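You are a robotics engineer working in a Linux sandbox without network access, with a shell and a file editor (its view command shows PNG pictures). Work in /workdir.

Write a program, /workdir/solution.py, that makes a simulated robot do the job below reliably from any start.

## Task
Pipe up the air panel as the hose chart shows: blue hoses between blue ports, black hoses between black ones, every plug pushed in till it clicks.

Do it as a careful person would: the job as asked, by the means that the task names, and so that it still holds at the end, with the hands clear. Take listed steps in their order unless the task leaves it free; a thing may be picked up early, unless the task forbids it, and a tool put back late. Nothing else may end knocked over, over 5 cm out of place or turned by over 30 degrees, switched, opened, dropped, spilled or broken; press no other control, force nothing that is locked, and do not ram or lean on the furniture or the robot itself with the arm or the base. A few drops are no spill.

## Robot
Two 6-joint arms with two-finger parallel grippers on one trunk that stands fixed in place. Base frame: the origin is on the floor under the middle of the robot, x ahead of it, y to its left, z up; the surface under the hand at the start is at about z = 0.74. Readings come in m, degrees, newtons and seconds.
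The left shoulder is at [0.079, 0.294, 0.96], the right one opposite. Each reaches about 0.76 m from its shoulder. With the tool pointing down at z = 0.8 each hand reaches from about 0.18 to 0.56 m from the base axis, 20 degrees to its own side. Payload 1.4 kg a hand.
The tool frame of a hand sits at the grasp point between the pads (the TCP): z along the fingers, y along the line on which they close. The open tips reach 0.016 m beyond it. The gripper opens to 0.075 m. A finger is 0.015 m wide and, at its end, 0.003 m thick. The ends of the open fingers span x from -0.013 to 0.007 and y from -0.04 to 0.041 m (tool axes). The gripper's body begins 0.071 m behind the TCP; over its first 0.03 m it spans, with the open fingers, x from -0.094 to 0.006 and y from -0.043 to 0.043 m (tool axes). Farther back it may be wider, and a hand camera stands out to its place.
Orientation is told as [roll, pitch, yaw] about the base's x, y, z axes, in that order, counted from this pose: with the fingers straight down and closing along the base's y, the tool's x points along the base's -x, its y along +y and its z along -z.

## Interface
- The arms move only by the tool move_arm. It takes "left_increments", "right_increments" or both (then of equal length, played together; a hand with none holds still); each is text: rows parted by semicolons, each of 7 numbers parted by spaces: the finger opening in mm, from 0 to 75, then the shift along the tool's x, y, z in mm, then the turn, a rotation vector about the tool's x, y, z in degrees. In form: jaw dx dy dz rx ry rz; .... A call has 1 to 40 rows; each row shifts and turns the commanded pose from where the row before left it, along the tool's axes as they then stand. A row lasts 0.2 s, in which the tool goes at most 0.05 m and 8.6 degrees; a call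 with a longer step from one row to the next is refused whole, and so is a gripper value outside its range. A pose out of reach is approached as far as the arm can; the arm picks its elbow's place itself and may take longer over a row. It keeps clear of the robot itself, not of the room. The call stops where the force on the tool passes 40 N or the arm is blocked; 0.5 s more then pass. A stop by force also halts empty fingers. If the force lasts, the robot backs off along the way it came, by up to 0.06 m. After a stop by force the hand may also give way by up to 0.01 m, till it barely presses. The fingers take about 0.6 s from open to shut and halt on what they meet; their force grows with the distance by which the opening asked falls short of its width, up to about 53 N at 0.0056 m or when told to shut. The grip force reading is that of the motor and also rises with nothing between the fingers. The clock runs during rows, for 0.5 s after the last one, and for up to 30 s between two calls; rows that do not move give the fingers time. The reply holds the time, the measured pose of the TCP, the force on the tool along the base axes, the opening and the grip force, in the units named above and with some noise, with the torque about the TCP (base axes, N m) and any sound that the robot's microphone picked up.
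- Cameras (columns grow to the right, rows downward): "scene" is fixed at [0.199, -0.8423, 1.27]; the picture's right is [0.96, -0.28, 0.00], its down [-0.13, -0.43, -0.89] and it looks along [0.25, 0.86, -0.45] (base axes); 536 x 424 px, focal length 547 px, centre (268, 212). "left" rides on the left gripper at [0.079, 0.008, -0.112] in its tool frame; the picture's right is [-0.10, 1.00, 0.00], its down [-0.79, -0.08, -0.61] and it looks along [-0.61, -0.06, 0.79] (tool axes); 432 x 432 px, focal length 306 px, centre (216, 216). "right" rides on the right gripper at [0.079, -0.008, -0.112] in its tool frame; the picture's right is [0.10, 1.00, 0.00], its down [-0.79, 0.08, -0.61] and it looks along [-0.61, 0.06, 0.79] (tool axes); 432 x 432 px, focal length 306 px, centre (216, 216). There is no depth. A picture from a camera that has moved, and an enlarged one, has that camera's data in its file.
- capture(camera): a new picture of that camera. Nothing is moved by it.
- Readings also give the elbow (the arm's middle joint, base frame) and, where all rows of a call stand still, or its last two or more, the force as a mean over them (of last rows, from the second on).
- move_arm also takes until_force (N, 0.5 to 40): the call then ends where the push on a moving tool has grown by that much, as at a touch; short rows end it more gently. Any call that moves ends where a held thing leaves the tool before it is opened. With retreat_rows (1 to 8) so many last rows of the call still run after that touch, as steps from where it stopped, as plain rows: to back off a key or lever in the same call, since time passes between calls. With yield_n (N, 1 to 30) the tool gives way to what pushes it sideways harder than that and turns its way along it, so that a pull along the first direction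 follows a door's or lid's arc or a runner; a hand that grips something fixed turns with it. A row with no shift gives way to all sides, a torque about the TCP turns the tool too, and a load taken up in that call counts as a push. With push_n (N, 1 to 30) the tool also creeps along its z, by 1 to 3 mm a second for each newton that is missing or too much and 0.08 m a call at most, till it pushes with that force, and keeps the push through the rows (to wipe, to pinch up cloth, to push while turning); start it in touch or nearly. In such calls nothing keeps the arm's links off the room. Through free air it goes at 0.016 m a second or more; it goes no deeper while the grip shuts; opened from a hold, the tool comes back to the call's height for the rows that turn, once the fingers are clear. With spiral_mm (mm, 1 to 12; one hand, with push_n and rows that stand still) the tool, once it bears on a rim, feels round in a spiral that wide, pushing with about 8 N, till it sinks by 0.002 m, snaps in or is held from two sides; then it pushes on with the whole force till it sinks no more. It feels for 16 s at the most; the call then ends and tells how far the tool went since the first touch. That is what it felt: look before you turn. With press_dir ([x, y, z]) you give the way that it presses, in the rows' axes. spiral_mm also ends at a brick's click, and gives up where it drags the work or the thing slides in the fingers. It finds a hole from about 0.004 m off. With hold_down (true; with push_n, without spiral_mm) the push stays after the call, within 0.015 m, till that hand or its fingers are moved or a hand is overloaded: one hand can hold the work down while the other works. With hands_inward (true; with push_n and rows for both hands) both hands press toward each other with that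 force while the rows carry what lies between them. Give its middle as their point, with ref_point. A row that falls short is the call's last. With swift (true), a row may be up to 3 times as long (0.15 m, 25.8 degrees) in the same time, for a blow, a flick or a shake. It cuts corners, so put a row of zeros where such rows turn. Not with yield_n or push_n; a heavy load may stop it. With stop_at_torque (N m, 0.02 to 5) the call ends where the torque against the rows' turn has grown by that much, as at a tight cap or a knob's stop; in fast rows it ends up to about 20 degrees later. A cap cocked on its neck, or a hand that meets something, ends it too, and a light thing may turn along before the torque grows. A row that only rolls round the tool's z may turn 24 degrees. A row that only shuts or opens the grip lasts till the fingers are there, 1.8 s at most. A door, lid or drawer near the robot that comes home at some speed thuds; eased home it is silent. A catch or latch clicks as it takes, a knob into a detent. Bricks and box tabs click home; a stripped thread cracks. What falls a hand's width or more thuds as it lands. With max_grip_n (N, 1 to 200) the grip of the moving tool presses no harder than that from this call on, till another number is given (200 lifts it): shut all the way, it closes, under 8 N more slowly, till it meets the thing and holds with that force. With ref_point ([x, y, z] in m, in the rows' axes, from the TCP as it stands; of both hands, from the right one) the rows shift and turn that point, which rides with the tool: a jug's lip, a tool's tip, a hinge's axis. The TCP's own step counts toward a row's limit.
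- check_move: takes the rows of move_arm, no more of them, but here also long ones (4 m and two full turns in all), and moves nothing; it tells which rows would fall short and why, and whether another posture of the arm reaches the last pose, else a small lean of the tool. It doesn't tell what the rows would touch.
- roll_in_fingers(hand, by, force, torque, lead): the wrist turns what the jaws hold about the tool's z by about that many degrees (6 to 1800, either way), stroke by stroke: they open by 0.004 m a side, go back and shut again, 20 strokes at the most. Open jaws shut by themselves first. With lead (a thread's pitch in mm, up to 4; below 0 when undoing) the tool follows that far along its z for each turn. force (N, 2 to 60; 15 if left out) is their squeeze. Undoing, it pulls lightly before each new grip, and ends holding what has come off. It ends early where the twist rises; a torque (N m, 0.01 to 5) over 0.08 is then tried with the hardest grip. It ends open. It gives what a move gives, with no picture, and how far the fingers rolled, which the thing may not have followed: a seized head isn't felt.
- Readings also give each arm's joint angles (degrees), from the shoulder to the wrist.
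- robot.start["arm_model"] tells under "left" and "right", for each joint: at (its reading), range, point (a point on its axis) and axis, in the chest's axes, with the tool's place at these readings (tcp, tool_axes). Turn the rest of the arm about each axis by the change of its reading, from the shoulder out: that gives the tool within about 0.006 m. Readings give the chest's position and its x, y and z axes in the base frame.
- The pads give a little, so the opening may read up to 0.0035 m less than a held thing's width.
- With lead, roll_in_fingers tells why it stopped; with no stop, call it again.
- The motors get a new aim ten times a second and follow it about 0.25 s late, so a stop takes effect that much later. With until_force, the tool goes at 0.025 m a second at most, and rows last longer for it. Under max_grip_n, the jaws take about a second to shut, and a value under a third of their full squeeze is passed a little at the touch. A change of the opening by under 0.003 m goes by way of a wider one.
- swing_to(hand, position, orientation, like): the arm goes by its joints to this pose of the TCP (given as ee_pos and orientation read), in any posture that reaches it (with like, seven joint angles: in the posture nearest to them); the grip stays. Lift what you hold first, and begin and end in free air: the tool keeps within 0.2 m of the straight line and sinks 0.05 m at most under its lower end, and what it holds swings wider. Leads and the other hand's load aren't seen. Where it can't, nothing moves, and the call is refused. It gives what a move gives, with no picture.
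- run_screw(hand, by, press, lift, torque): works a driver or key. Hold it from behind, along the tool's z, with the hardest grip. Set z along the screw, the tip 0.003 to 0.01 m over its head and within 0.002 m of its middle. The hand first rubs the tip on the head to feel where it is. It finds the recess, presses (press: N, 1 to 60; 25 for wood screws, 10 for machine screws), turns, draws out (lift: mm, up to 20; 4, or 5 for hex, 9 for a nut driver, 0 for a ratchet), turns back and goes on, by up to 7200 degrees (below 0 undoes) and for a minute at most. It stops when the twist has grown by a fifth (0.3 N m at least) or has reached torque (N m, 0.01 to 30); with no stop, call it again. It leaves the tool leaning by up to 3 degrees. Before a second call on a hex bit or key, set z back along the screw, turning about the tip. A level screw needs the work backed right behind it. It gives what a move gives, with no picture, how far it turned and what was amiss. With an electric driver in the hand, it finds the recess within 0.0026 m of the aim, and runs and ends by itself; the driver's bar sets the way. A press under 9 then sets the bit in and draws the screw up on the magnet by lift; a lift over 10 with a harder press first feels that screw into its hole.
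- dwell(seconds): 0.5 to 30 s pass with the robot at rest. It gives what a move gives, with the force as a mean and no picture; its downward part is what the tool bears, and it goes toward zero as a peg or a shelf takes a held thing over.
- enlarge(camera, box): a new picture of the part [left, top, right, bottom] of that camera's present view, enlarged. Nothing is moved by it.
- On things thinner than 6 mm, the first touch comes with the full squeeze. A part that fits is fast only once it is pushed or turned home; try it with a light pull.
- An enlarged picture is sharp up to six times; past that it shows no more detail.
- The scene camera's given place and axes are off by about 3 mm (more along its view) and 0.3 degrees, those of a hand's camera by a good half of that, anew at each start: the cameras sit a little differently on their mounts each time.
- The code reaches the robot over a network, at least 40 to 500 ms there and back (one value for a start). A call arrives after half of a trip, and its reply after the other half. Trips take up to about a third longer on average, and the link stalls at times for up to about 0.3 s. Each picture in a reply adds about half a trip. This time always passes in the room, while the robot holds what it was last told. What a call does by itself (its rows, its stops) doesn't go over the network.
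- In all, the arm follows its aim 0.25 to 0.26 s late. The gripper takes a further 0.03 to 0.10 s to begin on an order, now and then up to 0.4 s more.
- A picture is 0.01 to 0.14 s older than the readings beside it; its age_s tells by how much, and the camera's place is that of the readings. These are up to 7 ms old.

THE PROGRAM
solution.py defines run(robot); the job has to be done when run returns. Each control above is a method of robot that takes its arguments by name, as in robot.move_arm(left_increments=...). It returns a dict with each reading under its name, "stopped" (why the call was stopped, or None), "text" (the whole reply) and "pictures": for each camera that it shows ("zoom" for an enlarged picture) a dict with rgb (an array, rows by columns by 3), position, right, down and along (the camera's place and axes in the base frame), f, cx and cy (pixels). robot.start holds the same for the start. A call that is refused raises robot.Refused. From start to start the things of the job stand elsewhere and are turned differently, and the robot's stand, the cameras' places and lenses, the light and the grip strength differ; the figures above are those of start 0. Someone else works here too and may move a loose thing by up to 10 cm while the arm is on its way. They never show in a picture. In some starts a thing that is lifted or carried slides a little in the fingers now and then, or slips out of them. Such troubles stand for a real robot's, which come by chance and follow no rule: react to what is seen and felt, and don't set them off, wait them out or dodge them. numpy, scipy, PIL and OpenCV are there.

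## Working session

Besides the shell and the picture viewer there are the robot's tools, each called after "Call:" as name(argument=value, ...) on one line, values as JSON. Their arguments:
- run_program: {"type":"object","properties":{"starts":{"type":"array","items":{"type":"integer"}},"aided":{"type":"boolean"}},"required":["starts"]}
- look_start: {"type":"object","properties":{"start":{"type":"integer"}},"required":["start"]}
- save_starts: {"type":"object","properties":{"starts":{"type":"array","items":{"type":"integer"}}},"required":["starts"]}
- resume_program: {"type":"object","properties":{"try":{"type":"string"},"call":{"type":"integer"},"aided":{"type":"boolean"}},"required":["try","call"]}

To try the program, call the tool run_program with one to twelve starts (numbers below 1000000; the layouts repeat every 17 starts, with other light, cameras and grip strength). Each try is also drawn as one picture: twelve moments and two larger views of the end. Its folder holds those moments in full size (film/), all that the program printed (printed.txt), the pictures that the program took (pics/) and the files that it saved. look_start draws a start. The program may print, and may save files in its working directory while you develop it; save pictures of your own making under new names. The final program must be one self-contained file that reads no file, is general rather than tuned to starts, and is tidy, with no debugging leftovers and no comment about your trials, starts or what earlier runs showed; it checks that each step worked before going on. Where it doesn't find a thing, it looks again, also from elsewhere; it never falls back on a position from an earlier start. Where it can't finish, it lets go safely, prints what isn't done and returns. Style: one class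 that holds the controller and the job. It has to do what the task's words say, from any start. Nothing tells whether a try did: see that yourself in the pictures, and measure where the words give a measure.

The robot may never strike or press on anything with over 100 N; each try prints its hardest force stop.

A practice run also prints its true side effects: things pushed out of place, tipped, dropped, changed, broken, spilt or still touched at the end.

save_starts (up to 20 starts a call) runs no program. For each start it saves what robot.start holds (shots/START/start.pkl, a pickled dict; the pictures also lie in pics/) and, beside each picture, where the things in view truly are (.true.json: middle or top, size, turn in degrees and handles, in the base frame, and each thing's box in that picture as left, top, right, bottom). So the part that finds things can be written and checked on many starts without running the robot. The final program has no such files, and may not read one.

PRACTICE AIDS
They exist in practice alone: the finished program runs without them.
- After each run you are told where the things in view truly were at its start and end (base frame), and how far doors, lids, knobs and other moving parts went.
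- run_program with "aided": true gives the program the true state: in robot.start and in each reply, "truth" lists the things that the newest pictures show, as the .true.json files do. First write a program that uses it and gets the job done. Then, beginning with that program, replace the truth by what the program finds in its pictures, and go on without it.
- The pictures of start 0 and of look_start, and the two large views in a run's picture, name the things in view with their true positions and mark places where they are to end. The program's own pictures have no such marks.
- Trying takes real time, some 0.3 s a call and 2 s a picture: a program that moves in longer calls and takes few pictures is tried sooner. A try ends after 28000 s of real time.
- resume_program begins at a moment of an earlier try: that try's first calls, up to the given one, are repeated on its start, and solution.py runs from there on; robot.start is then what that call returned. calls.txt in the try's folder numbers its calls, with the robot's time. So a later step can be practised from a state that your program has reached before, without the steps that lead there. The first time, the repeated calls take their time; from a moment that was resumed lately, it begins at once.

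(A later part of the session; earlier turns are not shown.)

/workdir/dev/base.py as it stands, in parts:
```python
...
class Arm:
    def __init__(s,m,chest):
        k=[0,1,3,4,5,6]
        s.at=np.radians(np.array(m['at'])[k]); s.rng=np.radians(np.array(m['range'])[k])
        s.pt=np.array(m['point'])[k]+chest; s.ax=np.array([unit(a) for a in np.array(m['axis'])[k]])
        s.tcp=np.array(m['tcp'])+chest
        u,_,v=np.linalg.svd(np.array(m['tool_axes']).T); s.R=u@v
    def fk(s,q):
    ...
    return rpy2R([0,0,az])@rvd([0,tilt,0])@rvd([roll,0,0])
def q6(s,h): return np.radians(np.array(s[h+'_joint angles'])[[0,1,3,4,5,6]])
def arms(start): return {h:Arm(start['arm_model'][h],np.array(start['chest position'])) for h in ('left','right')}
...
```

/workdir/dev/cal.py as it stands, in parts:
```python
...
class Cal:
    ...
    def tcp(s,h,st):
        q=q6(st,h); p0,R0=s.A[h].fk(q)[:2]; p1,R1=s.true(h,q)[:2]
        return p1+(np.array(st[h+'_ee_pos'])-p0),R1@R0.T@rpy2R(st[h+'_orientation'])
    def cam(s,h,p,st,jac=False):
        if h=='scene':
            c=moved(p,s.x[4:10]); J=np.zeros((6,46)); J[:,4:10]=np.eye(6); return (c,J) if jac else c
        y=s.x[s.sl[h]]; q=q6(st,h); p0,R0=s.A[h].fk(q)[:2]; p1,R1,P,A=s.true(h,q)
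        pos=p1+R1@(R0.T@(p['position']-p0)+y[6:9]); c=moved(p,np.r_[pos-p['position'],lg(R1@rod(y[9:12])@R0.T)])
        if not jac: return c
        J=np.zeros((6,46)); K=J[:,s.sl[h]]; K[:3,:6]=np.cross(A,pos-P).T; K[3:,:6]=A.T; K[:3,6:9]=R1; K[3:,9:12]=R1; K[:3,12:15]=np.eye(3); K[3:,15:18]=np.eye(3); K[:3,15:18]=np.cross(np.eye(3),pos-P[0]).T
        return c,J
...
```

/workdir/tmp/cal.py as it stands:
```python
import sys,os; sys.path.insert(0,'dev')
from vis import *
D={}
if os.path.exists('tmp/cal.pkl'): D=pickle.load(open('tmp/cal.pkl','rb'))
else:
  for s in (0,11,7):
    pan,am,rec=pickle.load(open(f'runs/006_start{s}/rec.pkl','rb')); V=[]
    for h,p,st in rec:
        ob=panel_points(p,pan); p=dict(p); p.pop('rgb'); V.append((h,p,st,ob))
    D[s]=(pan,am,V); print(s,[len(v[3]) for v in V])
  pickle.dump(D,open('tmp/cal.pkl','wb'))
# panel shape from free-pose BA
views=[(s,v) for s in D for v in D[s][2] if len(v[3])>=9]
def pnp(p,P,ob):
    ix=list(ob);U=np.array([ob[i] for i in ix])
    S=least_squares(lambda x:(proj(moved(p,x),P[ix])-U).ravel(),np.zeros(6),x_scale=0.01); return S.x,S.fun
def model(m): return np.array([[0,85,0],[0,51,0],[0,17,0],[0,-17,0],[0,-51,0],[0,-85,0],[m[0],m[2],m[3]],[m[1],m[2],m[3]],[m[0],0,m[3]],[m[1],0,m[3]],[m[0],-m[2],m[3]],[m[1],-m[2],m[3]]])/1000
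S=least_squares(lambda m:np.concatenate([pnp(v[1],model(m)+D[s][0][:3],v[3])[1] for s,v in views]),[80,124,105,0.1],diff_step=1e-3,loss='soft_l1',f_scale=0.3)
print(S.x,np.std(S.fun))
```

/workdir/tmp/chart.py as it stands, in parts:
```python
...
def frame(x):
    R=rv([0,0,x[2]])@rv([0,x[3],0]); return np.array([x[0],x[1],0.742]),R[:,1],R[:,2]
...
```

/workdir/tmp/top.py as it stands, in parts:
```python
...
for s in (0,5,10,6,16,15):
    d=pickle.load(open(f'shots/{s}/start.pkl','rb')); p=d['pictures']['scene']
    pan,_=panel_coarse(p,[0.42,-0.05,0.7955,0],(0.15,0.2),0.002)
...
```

View /workdir/tmp/a.png

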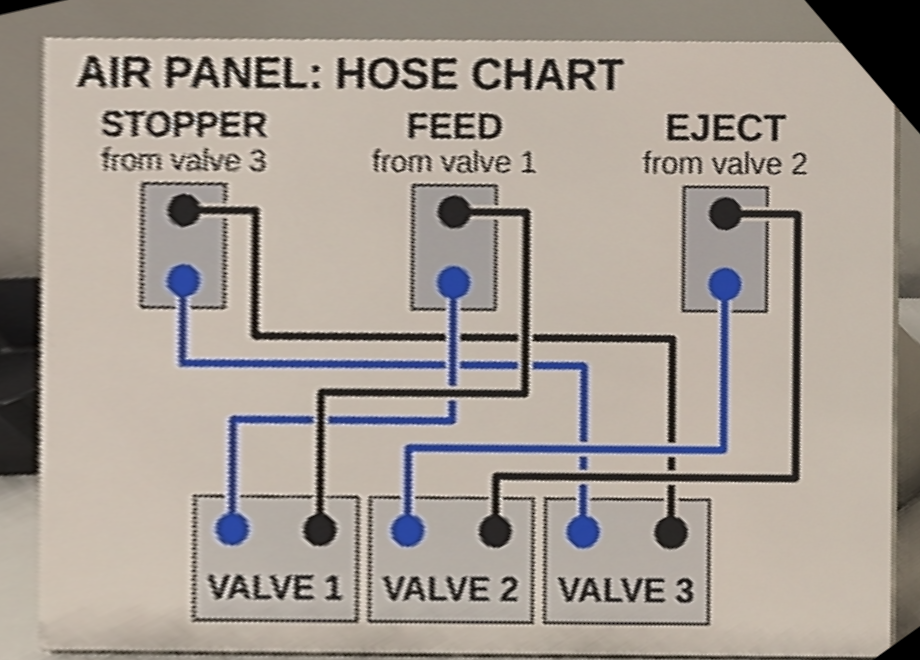

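```bash
cd /workdir; mv tmp/cal.py tmp/cal_old.py; cat > dev/p0_head.py <<'E'
"""Pipe up the air panel as its hose chart shows.

The arms first calibrate themselves on the panel's ports and read the chart.  For each hose one
hand takes a plug from the table and lifts it till the other plug hangs free; the other hand takes
that one in the air.  Then each hand guides its plug into its port by camera and pushes it home.
"""
import itertools

import cv2
import numpy as np
from scipy.ndimage import gaussian_filter1d
from scipy.optimize import least_squares
from scipy.spatial.transform import Rotation

MM = 0.001
UP = np.array([0.0, 0.0, 1.0])
HANDS = ("left", "right")
SIDE = {"left": 1, "right": -1}
OTHER = {"left": "right", "right": "left"}
COLOURS = ("blue", "black")

# The ports from the middle of the valve row: valves 1 to 3, then the cylinders, blue before black.
PORTS = MM * np.array([[0, 85, 0], [0, 51, 0], [0, 17, 0], [0, -17, 0], [0, -51, 0], [0, -85, 0],
                       [80, 105, 0], [125, 105, 0], [80, 0, 0], [125, 0, 0], [80, -105, 0], [125, -105, 0]])
PORT_NAMES = [f"{part} {colour}" for part in ("VALVE 1", "VALVE 2", "VALVE 3", "STOPPER", "FEED", "EJECT")
              for colour in COLOURS]
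PORT_HEIGHT = 0.0555
RING_RADIUS, COLLAR_RADIUS, COLLAR_DEPTH, NECK_RADIUS = 0.0034, 0.008, 0.0038, 0.0068

# The same ports as dots on the chart: to the left of its middle, and up from its lower edge.
CHART_DOTS = MM * np.array([[110, 55], [66, 55], [22, 55], [-22, 55], [-66, 55], [-110, 55],
                            [135, 179], [135, 214], [0, 179], [0, 214], [-135, 179], [-135, 214]])
CHART_HALF_WIDTH, CHART_HEIGHT, CHART_LEAN = 0.215, 0.305, np.radians(30)

# A plug, measured back from the end of its brass tip.
TIP_RADIUS, TIP_LENGTH, BODY_RADIUS, BODY_END, PLUG_LENGTH = 0.003, 0.011, 0.0065, 0.037, 0.044
GRIP_AT = 0.026
HANG_DROP = 0.375       # from a held plug down to the hanging one
HOSE_SPAN = 0.31        # the farthest that a hose's two plugs are taken apart

# The hand, in its tool frame.
PAD = np.array([0.0, 0.0, 0.012])
CAMERA = np.array([0.079, 0.0, -0.112])
CLEAR_VIEW = np.array([-0.36, 0.0, 0.933])      # where the camera looks past the fingers
PICK_LEAN = 38          # a plug taken with this lean stands upright when the hand leans 52 the other way


class Setback(Exception):
    """A step didn't work; the job looks at how things stand and goes on from there."""


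def unit(v):
    v = np.asarray(v, float)
    return v / (np.linalg.norm(v, axis=-1, keepdims=True) + 1e-12)


def turn(vector):
    return Rotation.from_rotvec(vector).as_matrix()


def turn_of(matrix):
    return Rotation.from_matrix(matrix).as_rotvec()


def apply(matrices, vectors):
    return np.einsum("...ij,...j->...i", matrices, vectors)


def angle(a, b):
    return np.degrees(np.arccos(np.clip(np.sum(unit(a) * unit(b), -1), -1, 1)))


def heading(v):
    return np.degrees(np.arctan2(v[..., 1], v[..., 0]))


def level(degrees):
    radians = np.radians(degrees)
    return np.stack([np.cos(radians), np.sin(radians), np.zeros_like(radians)], -1)


def grid(*ranges):
    return [values.ravel() for values in np.meshgrid(*ranges, indexing="ij")]


def tool_axes(yaw, lean, bank=0.0):
    """Fingers down and yawed, banked about the level x, and leaning toward the camera's side (degrees)."""
    angles = np.stack(np.broadcast_arrays(yaw, bank, lean), -1).astype(float)
    return Rotation.from_euler("ZXY", angles + [0, 0, 180], degrees=True).as_matrix()


def project(view, points):
    seen = (np.asarray(points) - view["position"]) @ view["axes"]
    return view["centre"] + view["f"] * seen[..., :2] / np.maximum(seen[..., 2:], 1e-3)


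def rays(view, pixels):
    flat = (np.asarray(pixels) - view["centre"]) / view["f"]
    return unit(flat @ view["axes"][:, :2].T + view["axes"][:, 2])


def on_plane(view, pixels, point, normal=UP):
    ray = rays(view, pixels)
    return view["position"] + ray * (((point - view["position"]) @ normal) / (ray @ normal))[..., None]


def inside(view, pixels, border=0):
    return np.all((pixels >= border) & (pixels <= np.array(view["rgb"].shape[1::-1]) - border), -1)


def shifted(view, twist):
    return dict(view, position=view["position"] + twist[:3], axes=turn(twist[3:]) @ view["axes"])


def sample(image, pixels):
    flat = (pixels.reshape(-1, 2) - 0.5).astype(np.float32)
    padded = np.pad(flat, ((0, -len(flat) % 1024), (0, 0))).reshape(-1, 1024, 2)
    values = cv2.remap(image, padded, None, cv2.INTER_LINEAR).reshape(-1, *image.shape[2:])
    return values[:len(flat)].reshape(pixels.shape[:-1] + image.shape[2:])


def tint(rgb, colour):
    """How surely each pixel is blue, black or brass, from 0 to 1."""
    red, green, blue = np.moveaxis(rgb, -1, 0)
    if colour == "blue":
        value = ((blue - (red + green) / 2) / (rgb.mean(-1) + 30) - 0.15) / 0.35
    elif colour == "black":
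        value = (0.58 - rgb.max(-1) / max(np.percentile(rgb.max(-1), 85), 90)) / 0.22
        value = np.minimum(value, 1 - tint(rgb, "blue"))
    else:
        yellow = np.minimum(red, green)
        value = ((yellow - blue) / (yellow + 20) - 0.17) / 0.17
    return np.clip(value, 0, 1).astype(np.float32)


def blobs(mask, smallest):
    _, _, stats, middles = cv2.connectedComponentsWithStats(mask.astype(np.uint8))
    keep = stats[1:, cv2.CC_STAT_AREA] >= smallest
    return middles[1:][keep] + 0.5, stats[1:, cv2.CC_STAT_AREA][keep]


E
cat > dev/p1_kin.py <<'E'
    # ---------------------------------------------------------------- kinematics

    @staticmethod
    def read_arm(model, chest):
        moving = [k for k, (low, high) in enumerate(model["range"]) if high > low]
        left, _, right = np.linalg.svd(np.array(model["tool_axes"]).T)
        return {"moving": moving, "at": np.radians(model["at"])[moving], "range": np.radians(model["range"])[moving],
                "points": np.array(model["point"])[moving] + chest, "axes": unit(np.array(model["axis"])[moving]),
                "tcp": np.array(model["tcp"]) + chest, "tool": left @ right}

    def chain(self, hand, joints):
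        """The tool's place and axes, and each joint's, as the motors reckon them."""
        arm = self.arms[hand]
        change = np.asarray(joints) - arm["at"]
        steps = turn((change[..., None] * arm["axes"]).reshape(-1, 3)).reshape(change.shape + (3, 3))
        rotation, shift, points, axes = np.eye(3) + 0 * steps[..., 0, :, :], 0.0, [], []
        for k, (point, axis) in enumerate(zip(arm["points"], arm["axes"])):
            points.append(rotation @ point + shift)
            axes.append(rotation @ axis)
            rotation = rotation @ steps[..., k, :, :]
            shift = points[-1] - rotation @ point
        return rotation @ arm["tcp"] + shift, rotation @ arm["tool"], np.stack(points, -2), np.stack(axes, -2)

    def true_chain(self, hand, joints):
        """The same with the calibrated errors of the joints and of the arm's foot."""
        error, foot = self.errors[self.SLOTS[hand]], self.arms[hand]["points"][0]
        place, tool, points, axes = self.chain(hand, joints + error[:6])
        tip = turn(error[15:18])
        shift = foot + error[12:15] - tip @ foot
        return place @ tip.T + shift, tip @ tool, points @ tip.T + shift, axes @ tip.T

    def solve(self, hand, place, tool):
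        """The joint readings for true poses, and how many degrees they keep from the arm's limits."""
        arm, error = self.arms[hand], self.errors[self.SLOTS[hand]]
        points, axes, tip = arm["points"], arm["axes"], turn(error[15:18])
        place, rotation = (place - points[0] - error[12:15]) @ tip + points[0], tip.T @ tool @ arm["tool"].T

        def swing(axis, a, b):
            return np.arctan2(np.cross(a, b) @ axis, np.sum(a * b, -1) - (a @ axis) * (b @ axis))

        wrist0 = points[4] + axes[4] * ((points[5] - points[4]) @ axes[4])
        wrist = place + rotation @ (wrist0 - arm["tcp"])
        yaw = swing(axes[0], np.cross(axes[1], UP), wrist - points[0])
        back = turn(-yaw[..., None] * axes[0])
        wrist, rotation = apply(back, wrist - points[0]) + points[0], back @ rotation
        pitch = swing(axes[1], axes[5], rotation @ axes[5])
        bend = turn(pitch[..., None] * axes[1])
        span = wrist - bend @ (wrist0 - points[3]) - points[1]
        upper, fore = points[2] - points[1], points[3] - points[2]
        a, b, c = np.linalg.norm(upper), np.linalg.norm(fore), np.linalg.norm(span, axis=-1)
        cosine = (c * c - a * a - b * b) / (2 * a * b)
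        fold = np.arccos(np.clip(cosine, -1, 1))
        shoulder = swing(axes[1], upper, span) - np.arctan2(b * np.sin(fold), a + b * np.cos(fold))
        elbow = fold - swing(axes[1], upper, fore)
        rest = np.swapaxes(bend, -1, -2) @ rotation
        change = np.stack([yaw, shoulder, elbow, pitch - shoulder - elbow, swing(axes[4], axes[5], rest @ axes[5]),
                           swing(axes[5], axes[4] @ rest, axes[4])], -1)
        middle = arm["range"].mean(1)
        joints = (arm["at"] + change - error[:6] - middle + np.pi) % (2 * np.pi) - np.pi + middle
        margin = np.degrees(np.minimum(joints - arm["range"][:, 0], arm["range"][:, 1] - joints).min(-1))
        return joints, np.where(cosine > 1, -90.0, np.minimum(margin, np.degrees(fold) - 8))

    def joints(self, hand):
        return np.radians(self.state[hand + "_joint angles"])[self.arms[hand]["moving"]]

    def reading(self, hand):
        angles = Rotation.from_euler("xyz", self.state[hand + "_orientation"], degrees=True)
        return np.array(self.state[hand + "_ee_pos"]), angles.as_matrix() @ tool_axes(0, 0)

    def corrected(self, hand, joints, place, axes):
        """Where something truly is that rides on the tool and is read at this place."""
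        read, true = self.chain(hand, joints), self.true_chain(hand, joints)
        change = true[1] @ read[1].T
        return true[0] + change @ (place - read[0]), change @ axes

    def pose(self, hand):
        return self.corrected(hand, self.joints(hand), *self.reading(hand))

E
cat > dev/p3_vis.py <<'E'
    # ---------------------------------------------------------------- pictures

    def calibrated(self, camera, picture, joints=None):
        """A picture with the place and axes that its camera truly had."""
        view = {"rgb": picture["rgb"].astype(np.float32), "f": picture["f"], "position": np.array(picture["position"]),
                "centre": np.array([picture["cx"], picture["cy"]]), "camera": camera, "picture": picture,
                "axes": np.column_stack([picture[name] for name in ("right", "down", "along")]), "joints": joints}
        error = self.errors[self.SLOTS[camera]]
        if camera == "scene":
            return shifted(view, error)
        view["joints"] = self.joints(camera) if joints is None else joints
        view["position"], view["axes"] = self.corrected(camera, view["joints"], view["position"], view["axes"])
        tool = self.true_chain(camera, view["joints"])[1]
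        return shifted(view, np.r_[tool @ error[6:9], tool @ error[9:12]])

    def capture(self, camera):
        return self.calibrated(camera, self.call("capture", camera=camera)["pictures"][camera])

    def lens(self, camera):
        """The present view of a camera, without taking a picture."""
        start = self.robot.start["pictures"][camera]
        if camera == "scene":
            return self.calibrated(camera, start)
        (place, tool), (place0, tool0) = self.reading(camera), self.first_reading[camera]
        change = tool @ tool0.T
        moved = {name: change @ start[name] for name in ("right", "down", "along")}
        return self.calibrated(camera, dict(start, position=place + change @ (start["position"] - place0), **moved))

    def close_up(self, camera, point, radius):
        view = self.lens(camera)
        size = np.array(view["rgb"].shape[1::-1])
        half = view["f"] * radius / np.linalg.norm(point - view["position"])
        half = np.clip(half / size[1], 1 / 12, 0.49) * size
        middle = np.clip(project(view, point), half, size - half)
        box = [int(round(v)) for v in (*(middle - half), *(middle + half))]
        return self.calibrated(camera, self.call("enlarge", camera=camera, box=box)["pictures"]["zoom"])

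    # ---------------------------------------------------------------- the panel and the calibration

    def ports(self, panel=None):
        panel = self.panel if panel is None else panel
        return PORTS @ turn(panel[3] * UP).T + panel[:3]

    @property
    def panel(self):
        return self.panel_guess + self.errors[:4]

    @property
    def table(self):
        return self.panel[2] - PORT_HEIGHT

    def search_panel(self, view, reach, step):
        """The panel's pose that puts the most blue on its blue ports, and how well it does (0 to 1)."""
        blur = 0.003 * view["f"] / np.linalg.norm(self.panel[:3] - view["position"])
        blue = cv2.GaussianBlur(tint(view["rgb"], "blue"), (0, 0), blur)
        x, y, yaw = grid(np.arange(-reach, reach, step), np.arange(-reach, reach, step), np.arange(-9, 10, 1.5))
        yaw = yaw + np.degrees(self.panel[3])
        origin, score = self.panel[:3] + np.column_stack([x, y, 0 * x]), 0
        for k, (along, across, _) in enumerate(PORTS):
            found = sample(blue, project(view, origin + along * level(yaw) + across * level(yaw + 90)))
            score = score + (-0.5 * found if k % 2 else np.sqrt(found))
        best = np.argmax(score)
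        return np.r_[origin[best], np.radians(yaw[best])], score[best] / 6

    @staticmethod
    def port_middle(view, point, blue, reach):
        """The pixel at which a port's top is centred near this point, or None."""
        cell = 0.25 * MM
        n, m = int((0.007 + reach) / cell), int((0.0066 if blue else 0.0055) / cell)
        x, y = np.meshgrid(*[np.arange(-n, n + 1) * cell] * 2, indexing="ij")
        pixels = project(view, point + np.stack([x, y, 0 * x], -1))
        if not inside(view, pixels[n, n], 6):
            return None
        patch = sample(view["rgb"], pixels)
        patch = patch[..., 2] - patch[..., 0] if blue else patch.mean(2)
        radius = np.hypot(x, y)[n - m:n + m + 1, n - m:n + m + 1]
        model = radius > RING_RADIUS if blue else np.abs(radius - RING_RADIUS) < 0.0004
        cells = np.linalg.inv(np.column_stack([pixels[n + 1, n], pixels[n, n + 1]]) - pixels[n, n][:, None])
        offsets = np.stack(np.meshgrid(*[np.arange(-15, 16)] * 2, indexing="ij"), -1)
        blur = np.exp(-0.5 * np.sum(offsets @ np.linalg.inv(0.64 * cells @ cells.T + 0.6 * np.eye(2)) * offsets, -1))
        model = cv2.filter2D(model.astype(np.float32), -1, blur / blur.sum(), borderType=cv2.BORDER_REPLICATE)
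        match = cv2.matchTemplate(np.ascontiguousarray(patch), model, cv2.TM_CCOEFF_NORMED,
                                  mask=(radius <= m * cell).astype(np.float32))
        match = np.nan_to_num(match, nan=0, posinf=0, neginf=0)
        i, j = np.unravel_index(match.argmax(), match.shape)
        if min(i, j) == 0 or max(i, j) == len(match) - 1 or not (0.7 if blue else 0.55) < match[i, j] <= 1:
            return None
        peak = [0.5 * (a - c) / (a - 2 * b + c - 1e-9) for a, b, c in (match[i - 1:i + 2, j], match[i, j - 1:j + 2])]
        return project(view, point + cell * np.array([i + peak[0] + m - n, j + peak[1] + m - n, 0]))

    def sight_ports(self, view):
        """Keep the ports that this picture shows for the calibration; tell whether they were enough."""
        points, fitted = self.ports(self.search_panel(view, 0.05, 0.003)[0]), view
        for reach, wanted in ((0.008, range(0, 12, 2)), (0.004, range(12)), (0.0015, range(12))):
            seen = {k: self.port_middle(fitted, points[k], k % 2 == 0, reach) for k in wanted}
            index = np.array([k for k in seen if seen[k] is not None])
            if len(index) < 3:
                return False
            pixels = np.array([seen[k] for k in index])

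            def misfit(twist):
                gaps = project(shifted(view, twist), points[index]) - pixels
                return np.r_[gaps.ravel() / 0.4, twist[:3] / 0.02, twist[3:] / 0.06]

            fitted = shifted(view, least_squares(misfit, np.zeros(6), loss="soft_l1", x_scale=0.01).x)
        good = np.linalg.norm(project(fitted, points[index]) - pixels, axis=1) < 1.0
        if good.sum() < 5:
            return False
        self.sightings.append((view["camera"], view["picture"], view["joints"], index[good], pixels[good]))
        self.fit_errors()
        return True

    def fit_errors(self):
        """Gauss-Newton over the panel's pose and the errors of the arms and the cameras."""
        arm = np.repeat([0.04, 0.04, 0.0015, 0.003, 0.003, 0.005], 3)
        spread = np.r_[0.05, 0.05, 0.002, 0.05, [0.003] * 3, [0.005] * 3, arm, arm]
        play = np.repeat([0.0005, 0.002], 3)
        for _ in range(4):
            normal, pull = np.diag(spread ** -2), -self.errors / spread ** 2
            for camera, picture, joints, index, pixels in self.sightings:
                view, points = self.calibrated(camera, picture, joints), self.ports()[index]
                expected = project(view, points)
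                by_point = np.stack([(project(view, points + 1e-5 * e) - expected) / 1e-5 for e in np.eye(3)], -1)
                by_twist = np.cross(by_point, (points - view["position"])[:, None])
                by_twist = np.concatenate([-by_point, by_twist], -1).reshape(-1, 6)
                slope = np.zeros((len(by_twist), len(spread)))
                slope[:, :3] = by_point.reshape(-1, 3)
                slope[:, 3] = apply(by_point, np.cross(UP, points - self.panel[:3])).ravel()
                slope[:, self.SLOTS[camera]] = by_twist @ self.camera_twists(view)
                weight = np.linalg.inv(0.3 ** 2 * np.eye(len(slope)) + (by_twist * play ** 2) @ by_twist.T)
                normal += slope.T @ weight @ slope
                pull += slope.T @ weight @ (pixels - expected).ravel()
            self.errors += np.linalg.solve(normal, pull)

    def camera_twists(self, view):
        """How each calibrated error shifts and turns this view's camera."""
        if view["camera"] == "scene":
            return np.eye(6)
        _, tool, points, axes = self.true_chain(view["camera"], view["joints"])
        levers, none, eye = view["position"] - points, np.zeros((3, 3)), np.eye(3)
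        return np.block([[np.cross(axes, levers).T, tool, none, eye, np.cross(eye, levers[0]).T],
                         [axes.T, none, tool, none, eye]])

    # ---------------------------------------------------------------- outlines of plugs and ports

    @staticmethod
    def outline(view, origin, axis, sides, arcs):
        """Points and tangents on the edges of a turned part, given by depth behind its origin and radius.

        An arc's angles count from the side that faces the camera; where it has a facing (+1: along the
        axis), the half is taken that stands against the background.
        """
        toward = unit(view["position"] - origin)
        across = unit(np.cross(axis, toward))
        near = np.cross(across, axis)
        points, tangents = [], []
        for depths, radius in sides:
            for sign in (-1, 1):
                points.append(origin - np.outer(depths, axis) + sign * radius * across)
                tangents.append(np.tile(axis, (len(depths), 1)))
        for depth, radius, angles, facing in arcs:
            middle, angles = origin - depth * axis, np.radians(angles)[:, None]
            half = -near if facing * (view["position"] - middle) @ axis > 0 else near
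            points.append(middle + radius * (np.cos(angles) * half + np.sin(angles) * across))
            tangents.append(np.cos(angles) * across - np.sin(angles) * half)
        return np.vstack(points), np.vstack(tangents)

    def fit_outline(self, view, origin, axis, shape, frame, spread, reach, ridges=0):
        """Move a part till its outline lies on the picture's edges; its last points may be bright lines.

        spread says how far it may shift and turn along the axes of frame.  Gives the origin, the axis
        and the share of the outline that found an edge.
        """
        def placed(x):
            return origin + frame @ (spread[:3] * x[:3]), turn(frame @ (spread[3:] * x[3:])) @ axis

        def pixels(x):
            return project(view, self.outline(view, *placed(x), *shape)[0])

        x, scale = np.zeros(6), view["f"] / np.linalg.norm(origin - view["position"])
        for width in np.maximum(scale * reach * np.array([1, 0.7, 0.5, 0.3, 0.2, 0.2]), 2.5):
            points, tangents = self.outline(view, *placed(x), *shape)
            at = project(view, points)
            normals = unit(project(view, points + 1e-4 * tangents) - at) @ [[0, 1], [-1, 0]]
            offsets, trust = self.find_edges(view, at, normals, width, ridges)
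            slope = np.stack([np.sum((pixels(x + 1e-3 * e) - at) * normals, 1) / 1e-3 for e in np.eye(6)], 1)
            step = np.zeros(6)
            for tolerance in np.maximum(width * np.array([0.8, 0.4, 0.2, 0.15]), 0.8):
                weight = trust / (1 + ((offsets - slope @ step) / tolerance) ** 2) ** 2
                normal = slope.T * weight @ slope + np.eye(6)
                step = np.linalg.solve(normal, slope.T @ (weight * offsets) - x)
            x += step
        return (*placed(x), np.mean((trust > 0.25) & (np.abs(offsets - slope @ step) < 1.5)))

    @staticmethod
    def find_edges(view, at, normals, width, ridges):
        steps = np.arange(-width - 4, width + 4.1, 0.5)
        lines = at[:, None] + normals[:, None] * steps[:, None]
        along = normals[:, None] @ [[0, 1], [-1, 0]]
        profile = np.mean([sample(view["rgb"], lines + k * along) for k in (-1.5, -0.5, 0.5, 1.5)], 0)
        strength = np.linalg.norm(gaussian_filter1d(profile, 2, axis=1, order=1), axis=2)
        if ridges:
            strength[-ridges:] = np.maximum(-6 * gaussian_filter1d(profile[-ridges:, :, 0], 3, axis=1, order=2), 0)
        peaks = (strength >= np.roll(strength, 1, 1)) & (strength > np.roll(strength, -1, 1)) & (abs(steps) <= width)
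        merit = peaks * np.sqrt(strength) * np.exp(-0.7 * (steps / width) ** 2)
        rows, best = np.arange(len(at)), np.clip(merit.argmax(1), 1, len(steps) - 2)
        a, b, c = (strength[rows, best + k] for k in (-1, 0, 1))
        offsets = steps[best] + 0.5 * np.clip(0.5 * (a - c) / (a - 2 * b + c - 1e-9), -1, 1)
        return offsets, np.clip((b - 0.8) / 4, 0, 1) * peaks[rows, best] * inside(view, at, width + 4)

    def fit_plug(self, view, tip, axis, frame, spread, held=False):
        shoulder = np.r_[-70:-34:7, 35:71:7]
        sides = [(np.linspace(0.0025, 0.0095, 8), TIP_RADIUS),
                 (np.linspace(0.012, 0.0165, 7) if held else np.linspace(0.0125, 0.034, 14), BODY_RADIUS)]
        arcs = [(0, 0.0018, np.r_[-30:31:15], 1), (TIP_LENGTH, BODY_RADIUS, shoulder, 1),
                (BODY_END, 0.0058, np.r_[-72:-53:9, 54:73:9], -1)]
        if (view["position"] - tip) @ axis < -TIP_LENGTH:
            arcs.append((TIP_LENGTH, BODY_RADIUS, np.r_[-20:21:8], 1))
        return self.fit_outline(view, tip, axis, (sides, arcs), frame, np.asarray(spread), 0.002)

    def fit_port(self, view, point):
        """The middle of a port's top from a close-up, or None."""
        ring = np.r_[0:360:15]
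        shape = ([(np.linspace(0.0008, 0.003, 4), COLLAR_RADIUS), (np.linspace(0.0058, 0.0085, 4), NECK_RADIUS)],
                 [(0, COLLAR_RADIUS, np.r_[-75:76:15], 1), (COLLAR_DEPTH, COLLAR_RADIUS, np.r_[-75:76:15], -1),
                  (0, RING_RADIUS, ring, 0)])
        starts = [point + view["axes"] @ [u * MM, v * MM, 0] for u in (0, -3, 3) for v in (0, -2, 2)]
        fits = []
        for start in starts:
            fits.append(self.fit_outline(view, start, UP, shape, np.eye(3), np.repeat([0.003, 0], 3), 0.002, len(ring)))
            if fits[-1][2] > 0.7:
                break
        found, _, share = max(fits, key=lambda fit: fit[2])
        return found if share > 0.4 and np.linalg.norm(found - point) < 0.012 else None

    @staticmethod
    def plug_likeness(view, tints, tips, axes):
        """How well the colours at each of these poses suit a plug, from 0 to 1."""
        across = unit(np.cross(axes, view["position"] - tips))

        def mean(image, depths, offsets):
            depth, offset = (MM * values[:, None, None] for values in grid(depths, offsets))
            return sample(image, project(view, tips - depth * axes + offset * across)).mean(0)

        brass, body = tints
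        inner = np.minimum(1.2 * mean(brass, (2, 5, 8), (-1.8, 0, 1.8)), 1)
        inner = inner * mean(body, (13, 18, 23, 28, 34), (-5, -2.5, 2.5, 5))
        outer = mean(brass, (-2.5, 14), (0,)) + mean(brass, (2, 5, 8), (-4.5, 4.5)) + mean(body, (3, 7), (-5.5, 5.5))
        return inner * (1 - 0.25 * np.minimum(outer, 2) - 0.4 * mean(body, (13, 18, 23, 28, 34), (-8.5, 8.5)))

    def find_plugs(self, view, colour, guesses):
        """The plugs in a picture as (tip, axis), best first; guesses(pixel) gives poses for a brass tip there."""
        tints, found = (tint(view["rgb"], "brass"), tint(view["rgb"], colour)), []
        size = max(3, int(0.002 * view["f"] / 0.2) | 1)
        brass = cv2.morphologyEx((tints[0] > 0.5).astype(np.uint8), cv2.MORPH_CLOSE, np.ones((size, size)))
        middles, areas = blobs(brass, 8 * (view["f"] / 300) ** 2)
        for pixel in middles[np.argsort(-areas)[:25]]:
            points, axes = guesses(pixel)
            if len(points):
                tips = points + axes * TIP_LENGTH / 2
                likeness = self.plug_likeness(view, tints, tips, axes)
                best = np.argmax(likeness)
                found.append((likeness[best], tips[best], axes[best]))
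        plugs = []
        for likeness, tip, axis in sorted(found, key=lambda plug: -plug[0]):
            if likeness > 0.45 and all(np.linalg.norm(tip - other) > 0.008 for other, _ in plugs):
                plugs.append((tip, axis))
        return plugs

E
cat > dev/build.py <<'E'
import glob
s=''.join(open(f).read() for f in sorted(glob.glob('/workdir/dev/p[0-9]*.py')))
open('/workdir/dev/job.py','w').write(s)
E
cat > dev/p0_init.py <<'E'
class AirPanelJob:
    # Where the calibrated errors lie in self.errors, after the four of the panel's pose.  An arm has
    # six for its joints, and a shift and a turn each for its camera and for its foot.
    SLOTS = {"scene": slice(4, 10), "left": slice(10, 28), "right": slice(28, 46)}

    def __init__(self, robot):
        self.robot = robot
        self.state = dict(robot.start)
        chest = np.array(self.state["chest position"])
        self.arms = {hand: self.read_arm(self.state["arm_model"][hand], chest) for hand in HANDS}
        self.first_reading = {hand: self.reading(hand) for hand in HANDS}
        self.command = dict(self.first_reading)
        self.jaws = {hand: 75.0 for hand in HANDS}
        self.errors, self.sightings = np.zeros(46), []
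        self.panel_guess = np.array([0.42, 0.0, 0.74 + PORT_HEIGHT, 0.0])
        self.chart = None                               # the middle of its lower edge and its axes
        self.held = {hand: None for hand in HANDS}      # a held plug's tip and axis in the tool frame
        self.seated = set()

E
python3 dev/build.py; cat > tmp/t1.py <<'E'
import sys; sys.path.insert(0,'/workdir/dev')
import pickle, json, time
from job import *
from PIL import Image
np.set_printoptions(precision=4,suppress=True,linewidth=200)
class R: pass
def mk(s):
    r=R(); r.start=pickle.load(open(f'/workdir/shots/{s}/start.pkl','rb')); return AirPanelJob(r)
def load(f):
    p=json.load(open(f+'.json')); p={k:np.array(v) for k,v in p.items()}; p['rgb']=np.array(Image.open(f+'.png').convert('RGB')); return p
def raw(p): return {"rgb":p['rgb'].astype(np.float32),'f':float(p['f']),'position':p['position'],'centre':np.array([p['cx'],p['cy']]),'axes':np.column_stack([p[n] for n in ('right','down','along')])}
if __name__=='__main__':
    j=mk(0); print(tool_axes(30,20)); 
    import base; print(base.tool(30,20))
    rng=np.random.RandomState(0)
    j.errors[10:]=rng.normal(0,.01,36)
    for h in HANDS:
        q=np.radians(rng.uniform([-60,-40,30,-80,10,-110],[100,80,160,80,170,110],(1000,6)))
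        p,Rm,_,_=j.true_chain(h,q); q2,m=j.solve(h,p,Rm); e=np.degrees(np.abs(q2-q).max(1)); print(np.percentile(e,[50,80,90,99]), j.solve(h,p[0],Rm[0])[0]-q[0], np.percentile(np.linalg.norm(j.true_chain(h,q2)[0]-p,axis=1),[50,80,90,99]))
    for s in (0,11,7):
        j=mk(s); pan,am,rec=pickle.load(open(f'/workdir/runs/006_start{s}/rec.pkl','rb'))
        j.panel_guess,sc=j.search_panel(j.calibrated('scene',j.robot.start['pictures']['scene']),0.22,0.004); print(j.panel_guess,sc)
        out=[];E=[];t=time.time()
        for h,p,st in rec:
            j.state.update(st)
            if h!='scene': E.append(np.linalg.norm(j.chain(h,j.joints(h))[0]-j.reading(h)[0]))
            ok=j.sight_ports(j.calibrated(h,p)); out.append(len(j.sightings[-1][3]) if ok else 0)
        print(out,j.panel,time.time()-t,max(E)); print(np.degrees(j.errors[10:16]),np.degrees(j.errors[28:34]))
        pickle.dump((j.panel_guess,j.errors),open(f'/workdir/tmp/err{s}.pkl','wb'))
E
python3 tmp/t1.py
```

```text
[[-0.8138 -0.5    -0.2962]
 [-0.4698  0.866  -0.171 ]
 [ 0.342   0.     -0.9397]]
[[-0.8138 -0.5    -0.2962]
 [-0.4698  0.866  -0.171 ]
 [ 0.342   0.     -0.9397]]
[  0.0071   0.0126   0.02   180.0194] [-0.     -0.0001  0.0001 -0.     -0.     -0.    ] [0. 0. 0. 0.]
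[  0.0179   0.0344   0.0628 180.1162] [ 0.      0.0001  0.0002 -0.0002  0.     -0.0001] [0.0001 0.0001 0.0001 0.0001]
[0.448  0.028  0.7955 0.    ] 0.9599509
[0, 10, 10, 10, 0, 8, 10, 11, 12, 9, 12, 12, 8, 10, 11, 10, 9, 10, 11, 11, 10, 10, 8, 8, 8, 10, 9, 11, 7] [0.4461 0.0337 0.7961 0.0105] 4.56605076789856 0.0009284815985398586
[-0.3131  0.0948  0.5264  1.3885  1.1443  1.543 ] [ 1.3629 -0.1834  0.2794 -0.2228  2.4713  1.2972]
[ 0.392  -0.032   0.7955  0.    ] 0.9595608
[0, 10, 10, 10, 9, 5, 8, 7, 10, 7, 5, 8, 11, 10, 12, 7, 9, 8, 9, 11, 0, 9, 7, 8, 7, 10, 0, 8, 0] [ 0.3991 -0.019   0.7962 -0.0021] 4.133088827133179 0.0008710962592958117
[-0.0769 -0.2416  0.5981 -0.3681 -0.1129 -1.5728] [-0.1771  0.3859 -0.6612  1.0514 -0.0642  1.4388]
[ 0.392  -0.088   0.7955  0.    ] 0.9400607
[0, 11, 10, 9, 9, 6, 8, 8, 8, 11, 10, 7, 7, 11, 11, 6, 7, 0, 10, 8, 0, 7, 8, 0, 0, 0, 5, 5, 6] [ 0.4086 -0.0795  0.7964 -0.0258] 3.800875186920166 0.000743775237951223
[ 1.5092  0.4887 -1.1214 -2.864   0.0592  1.149 ] [-1.8928  0.0885  0.4094 -0.8372 -1.3175 -1.0405]
```

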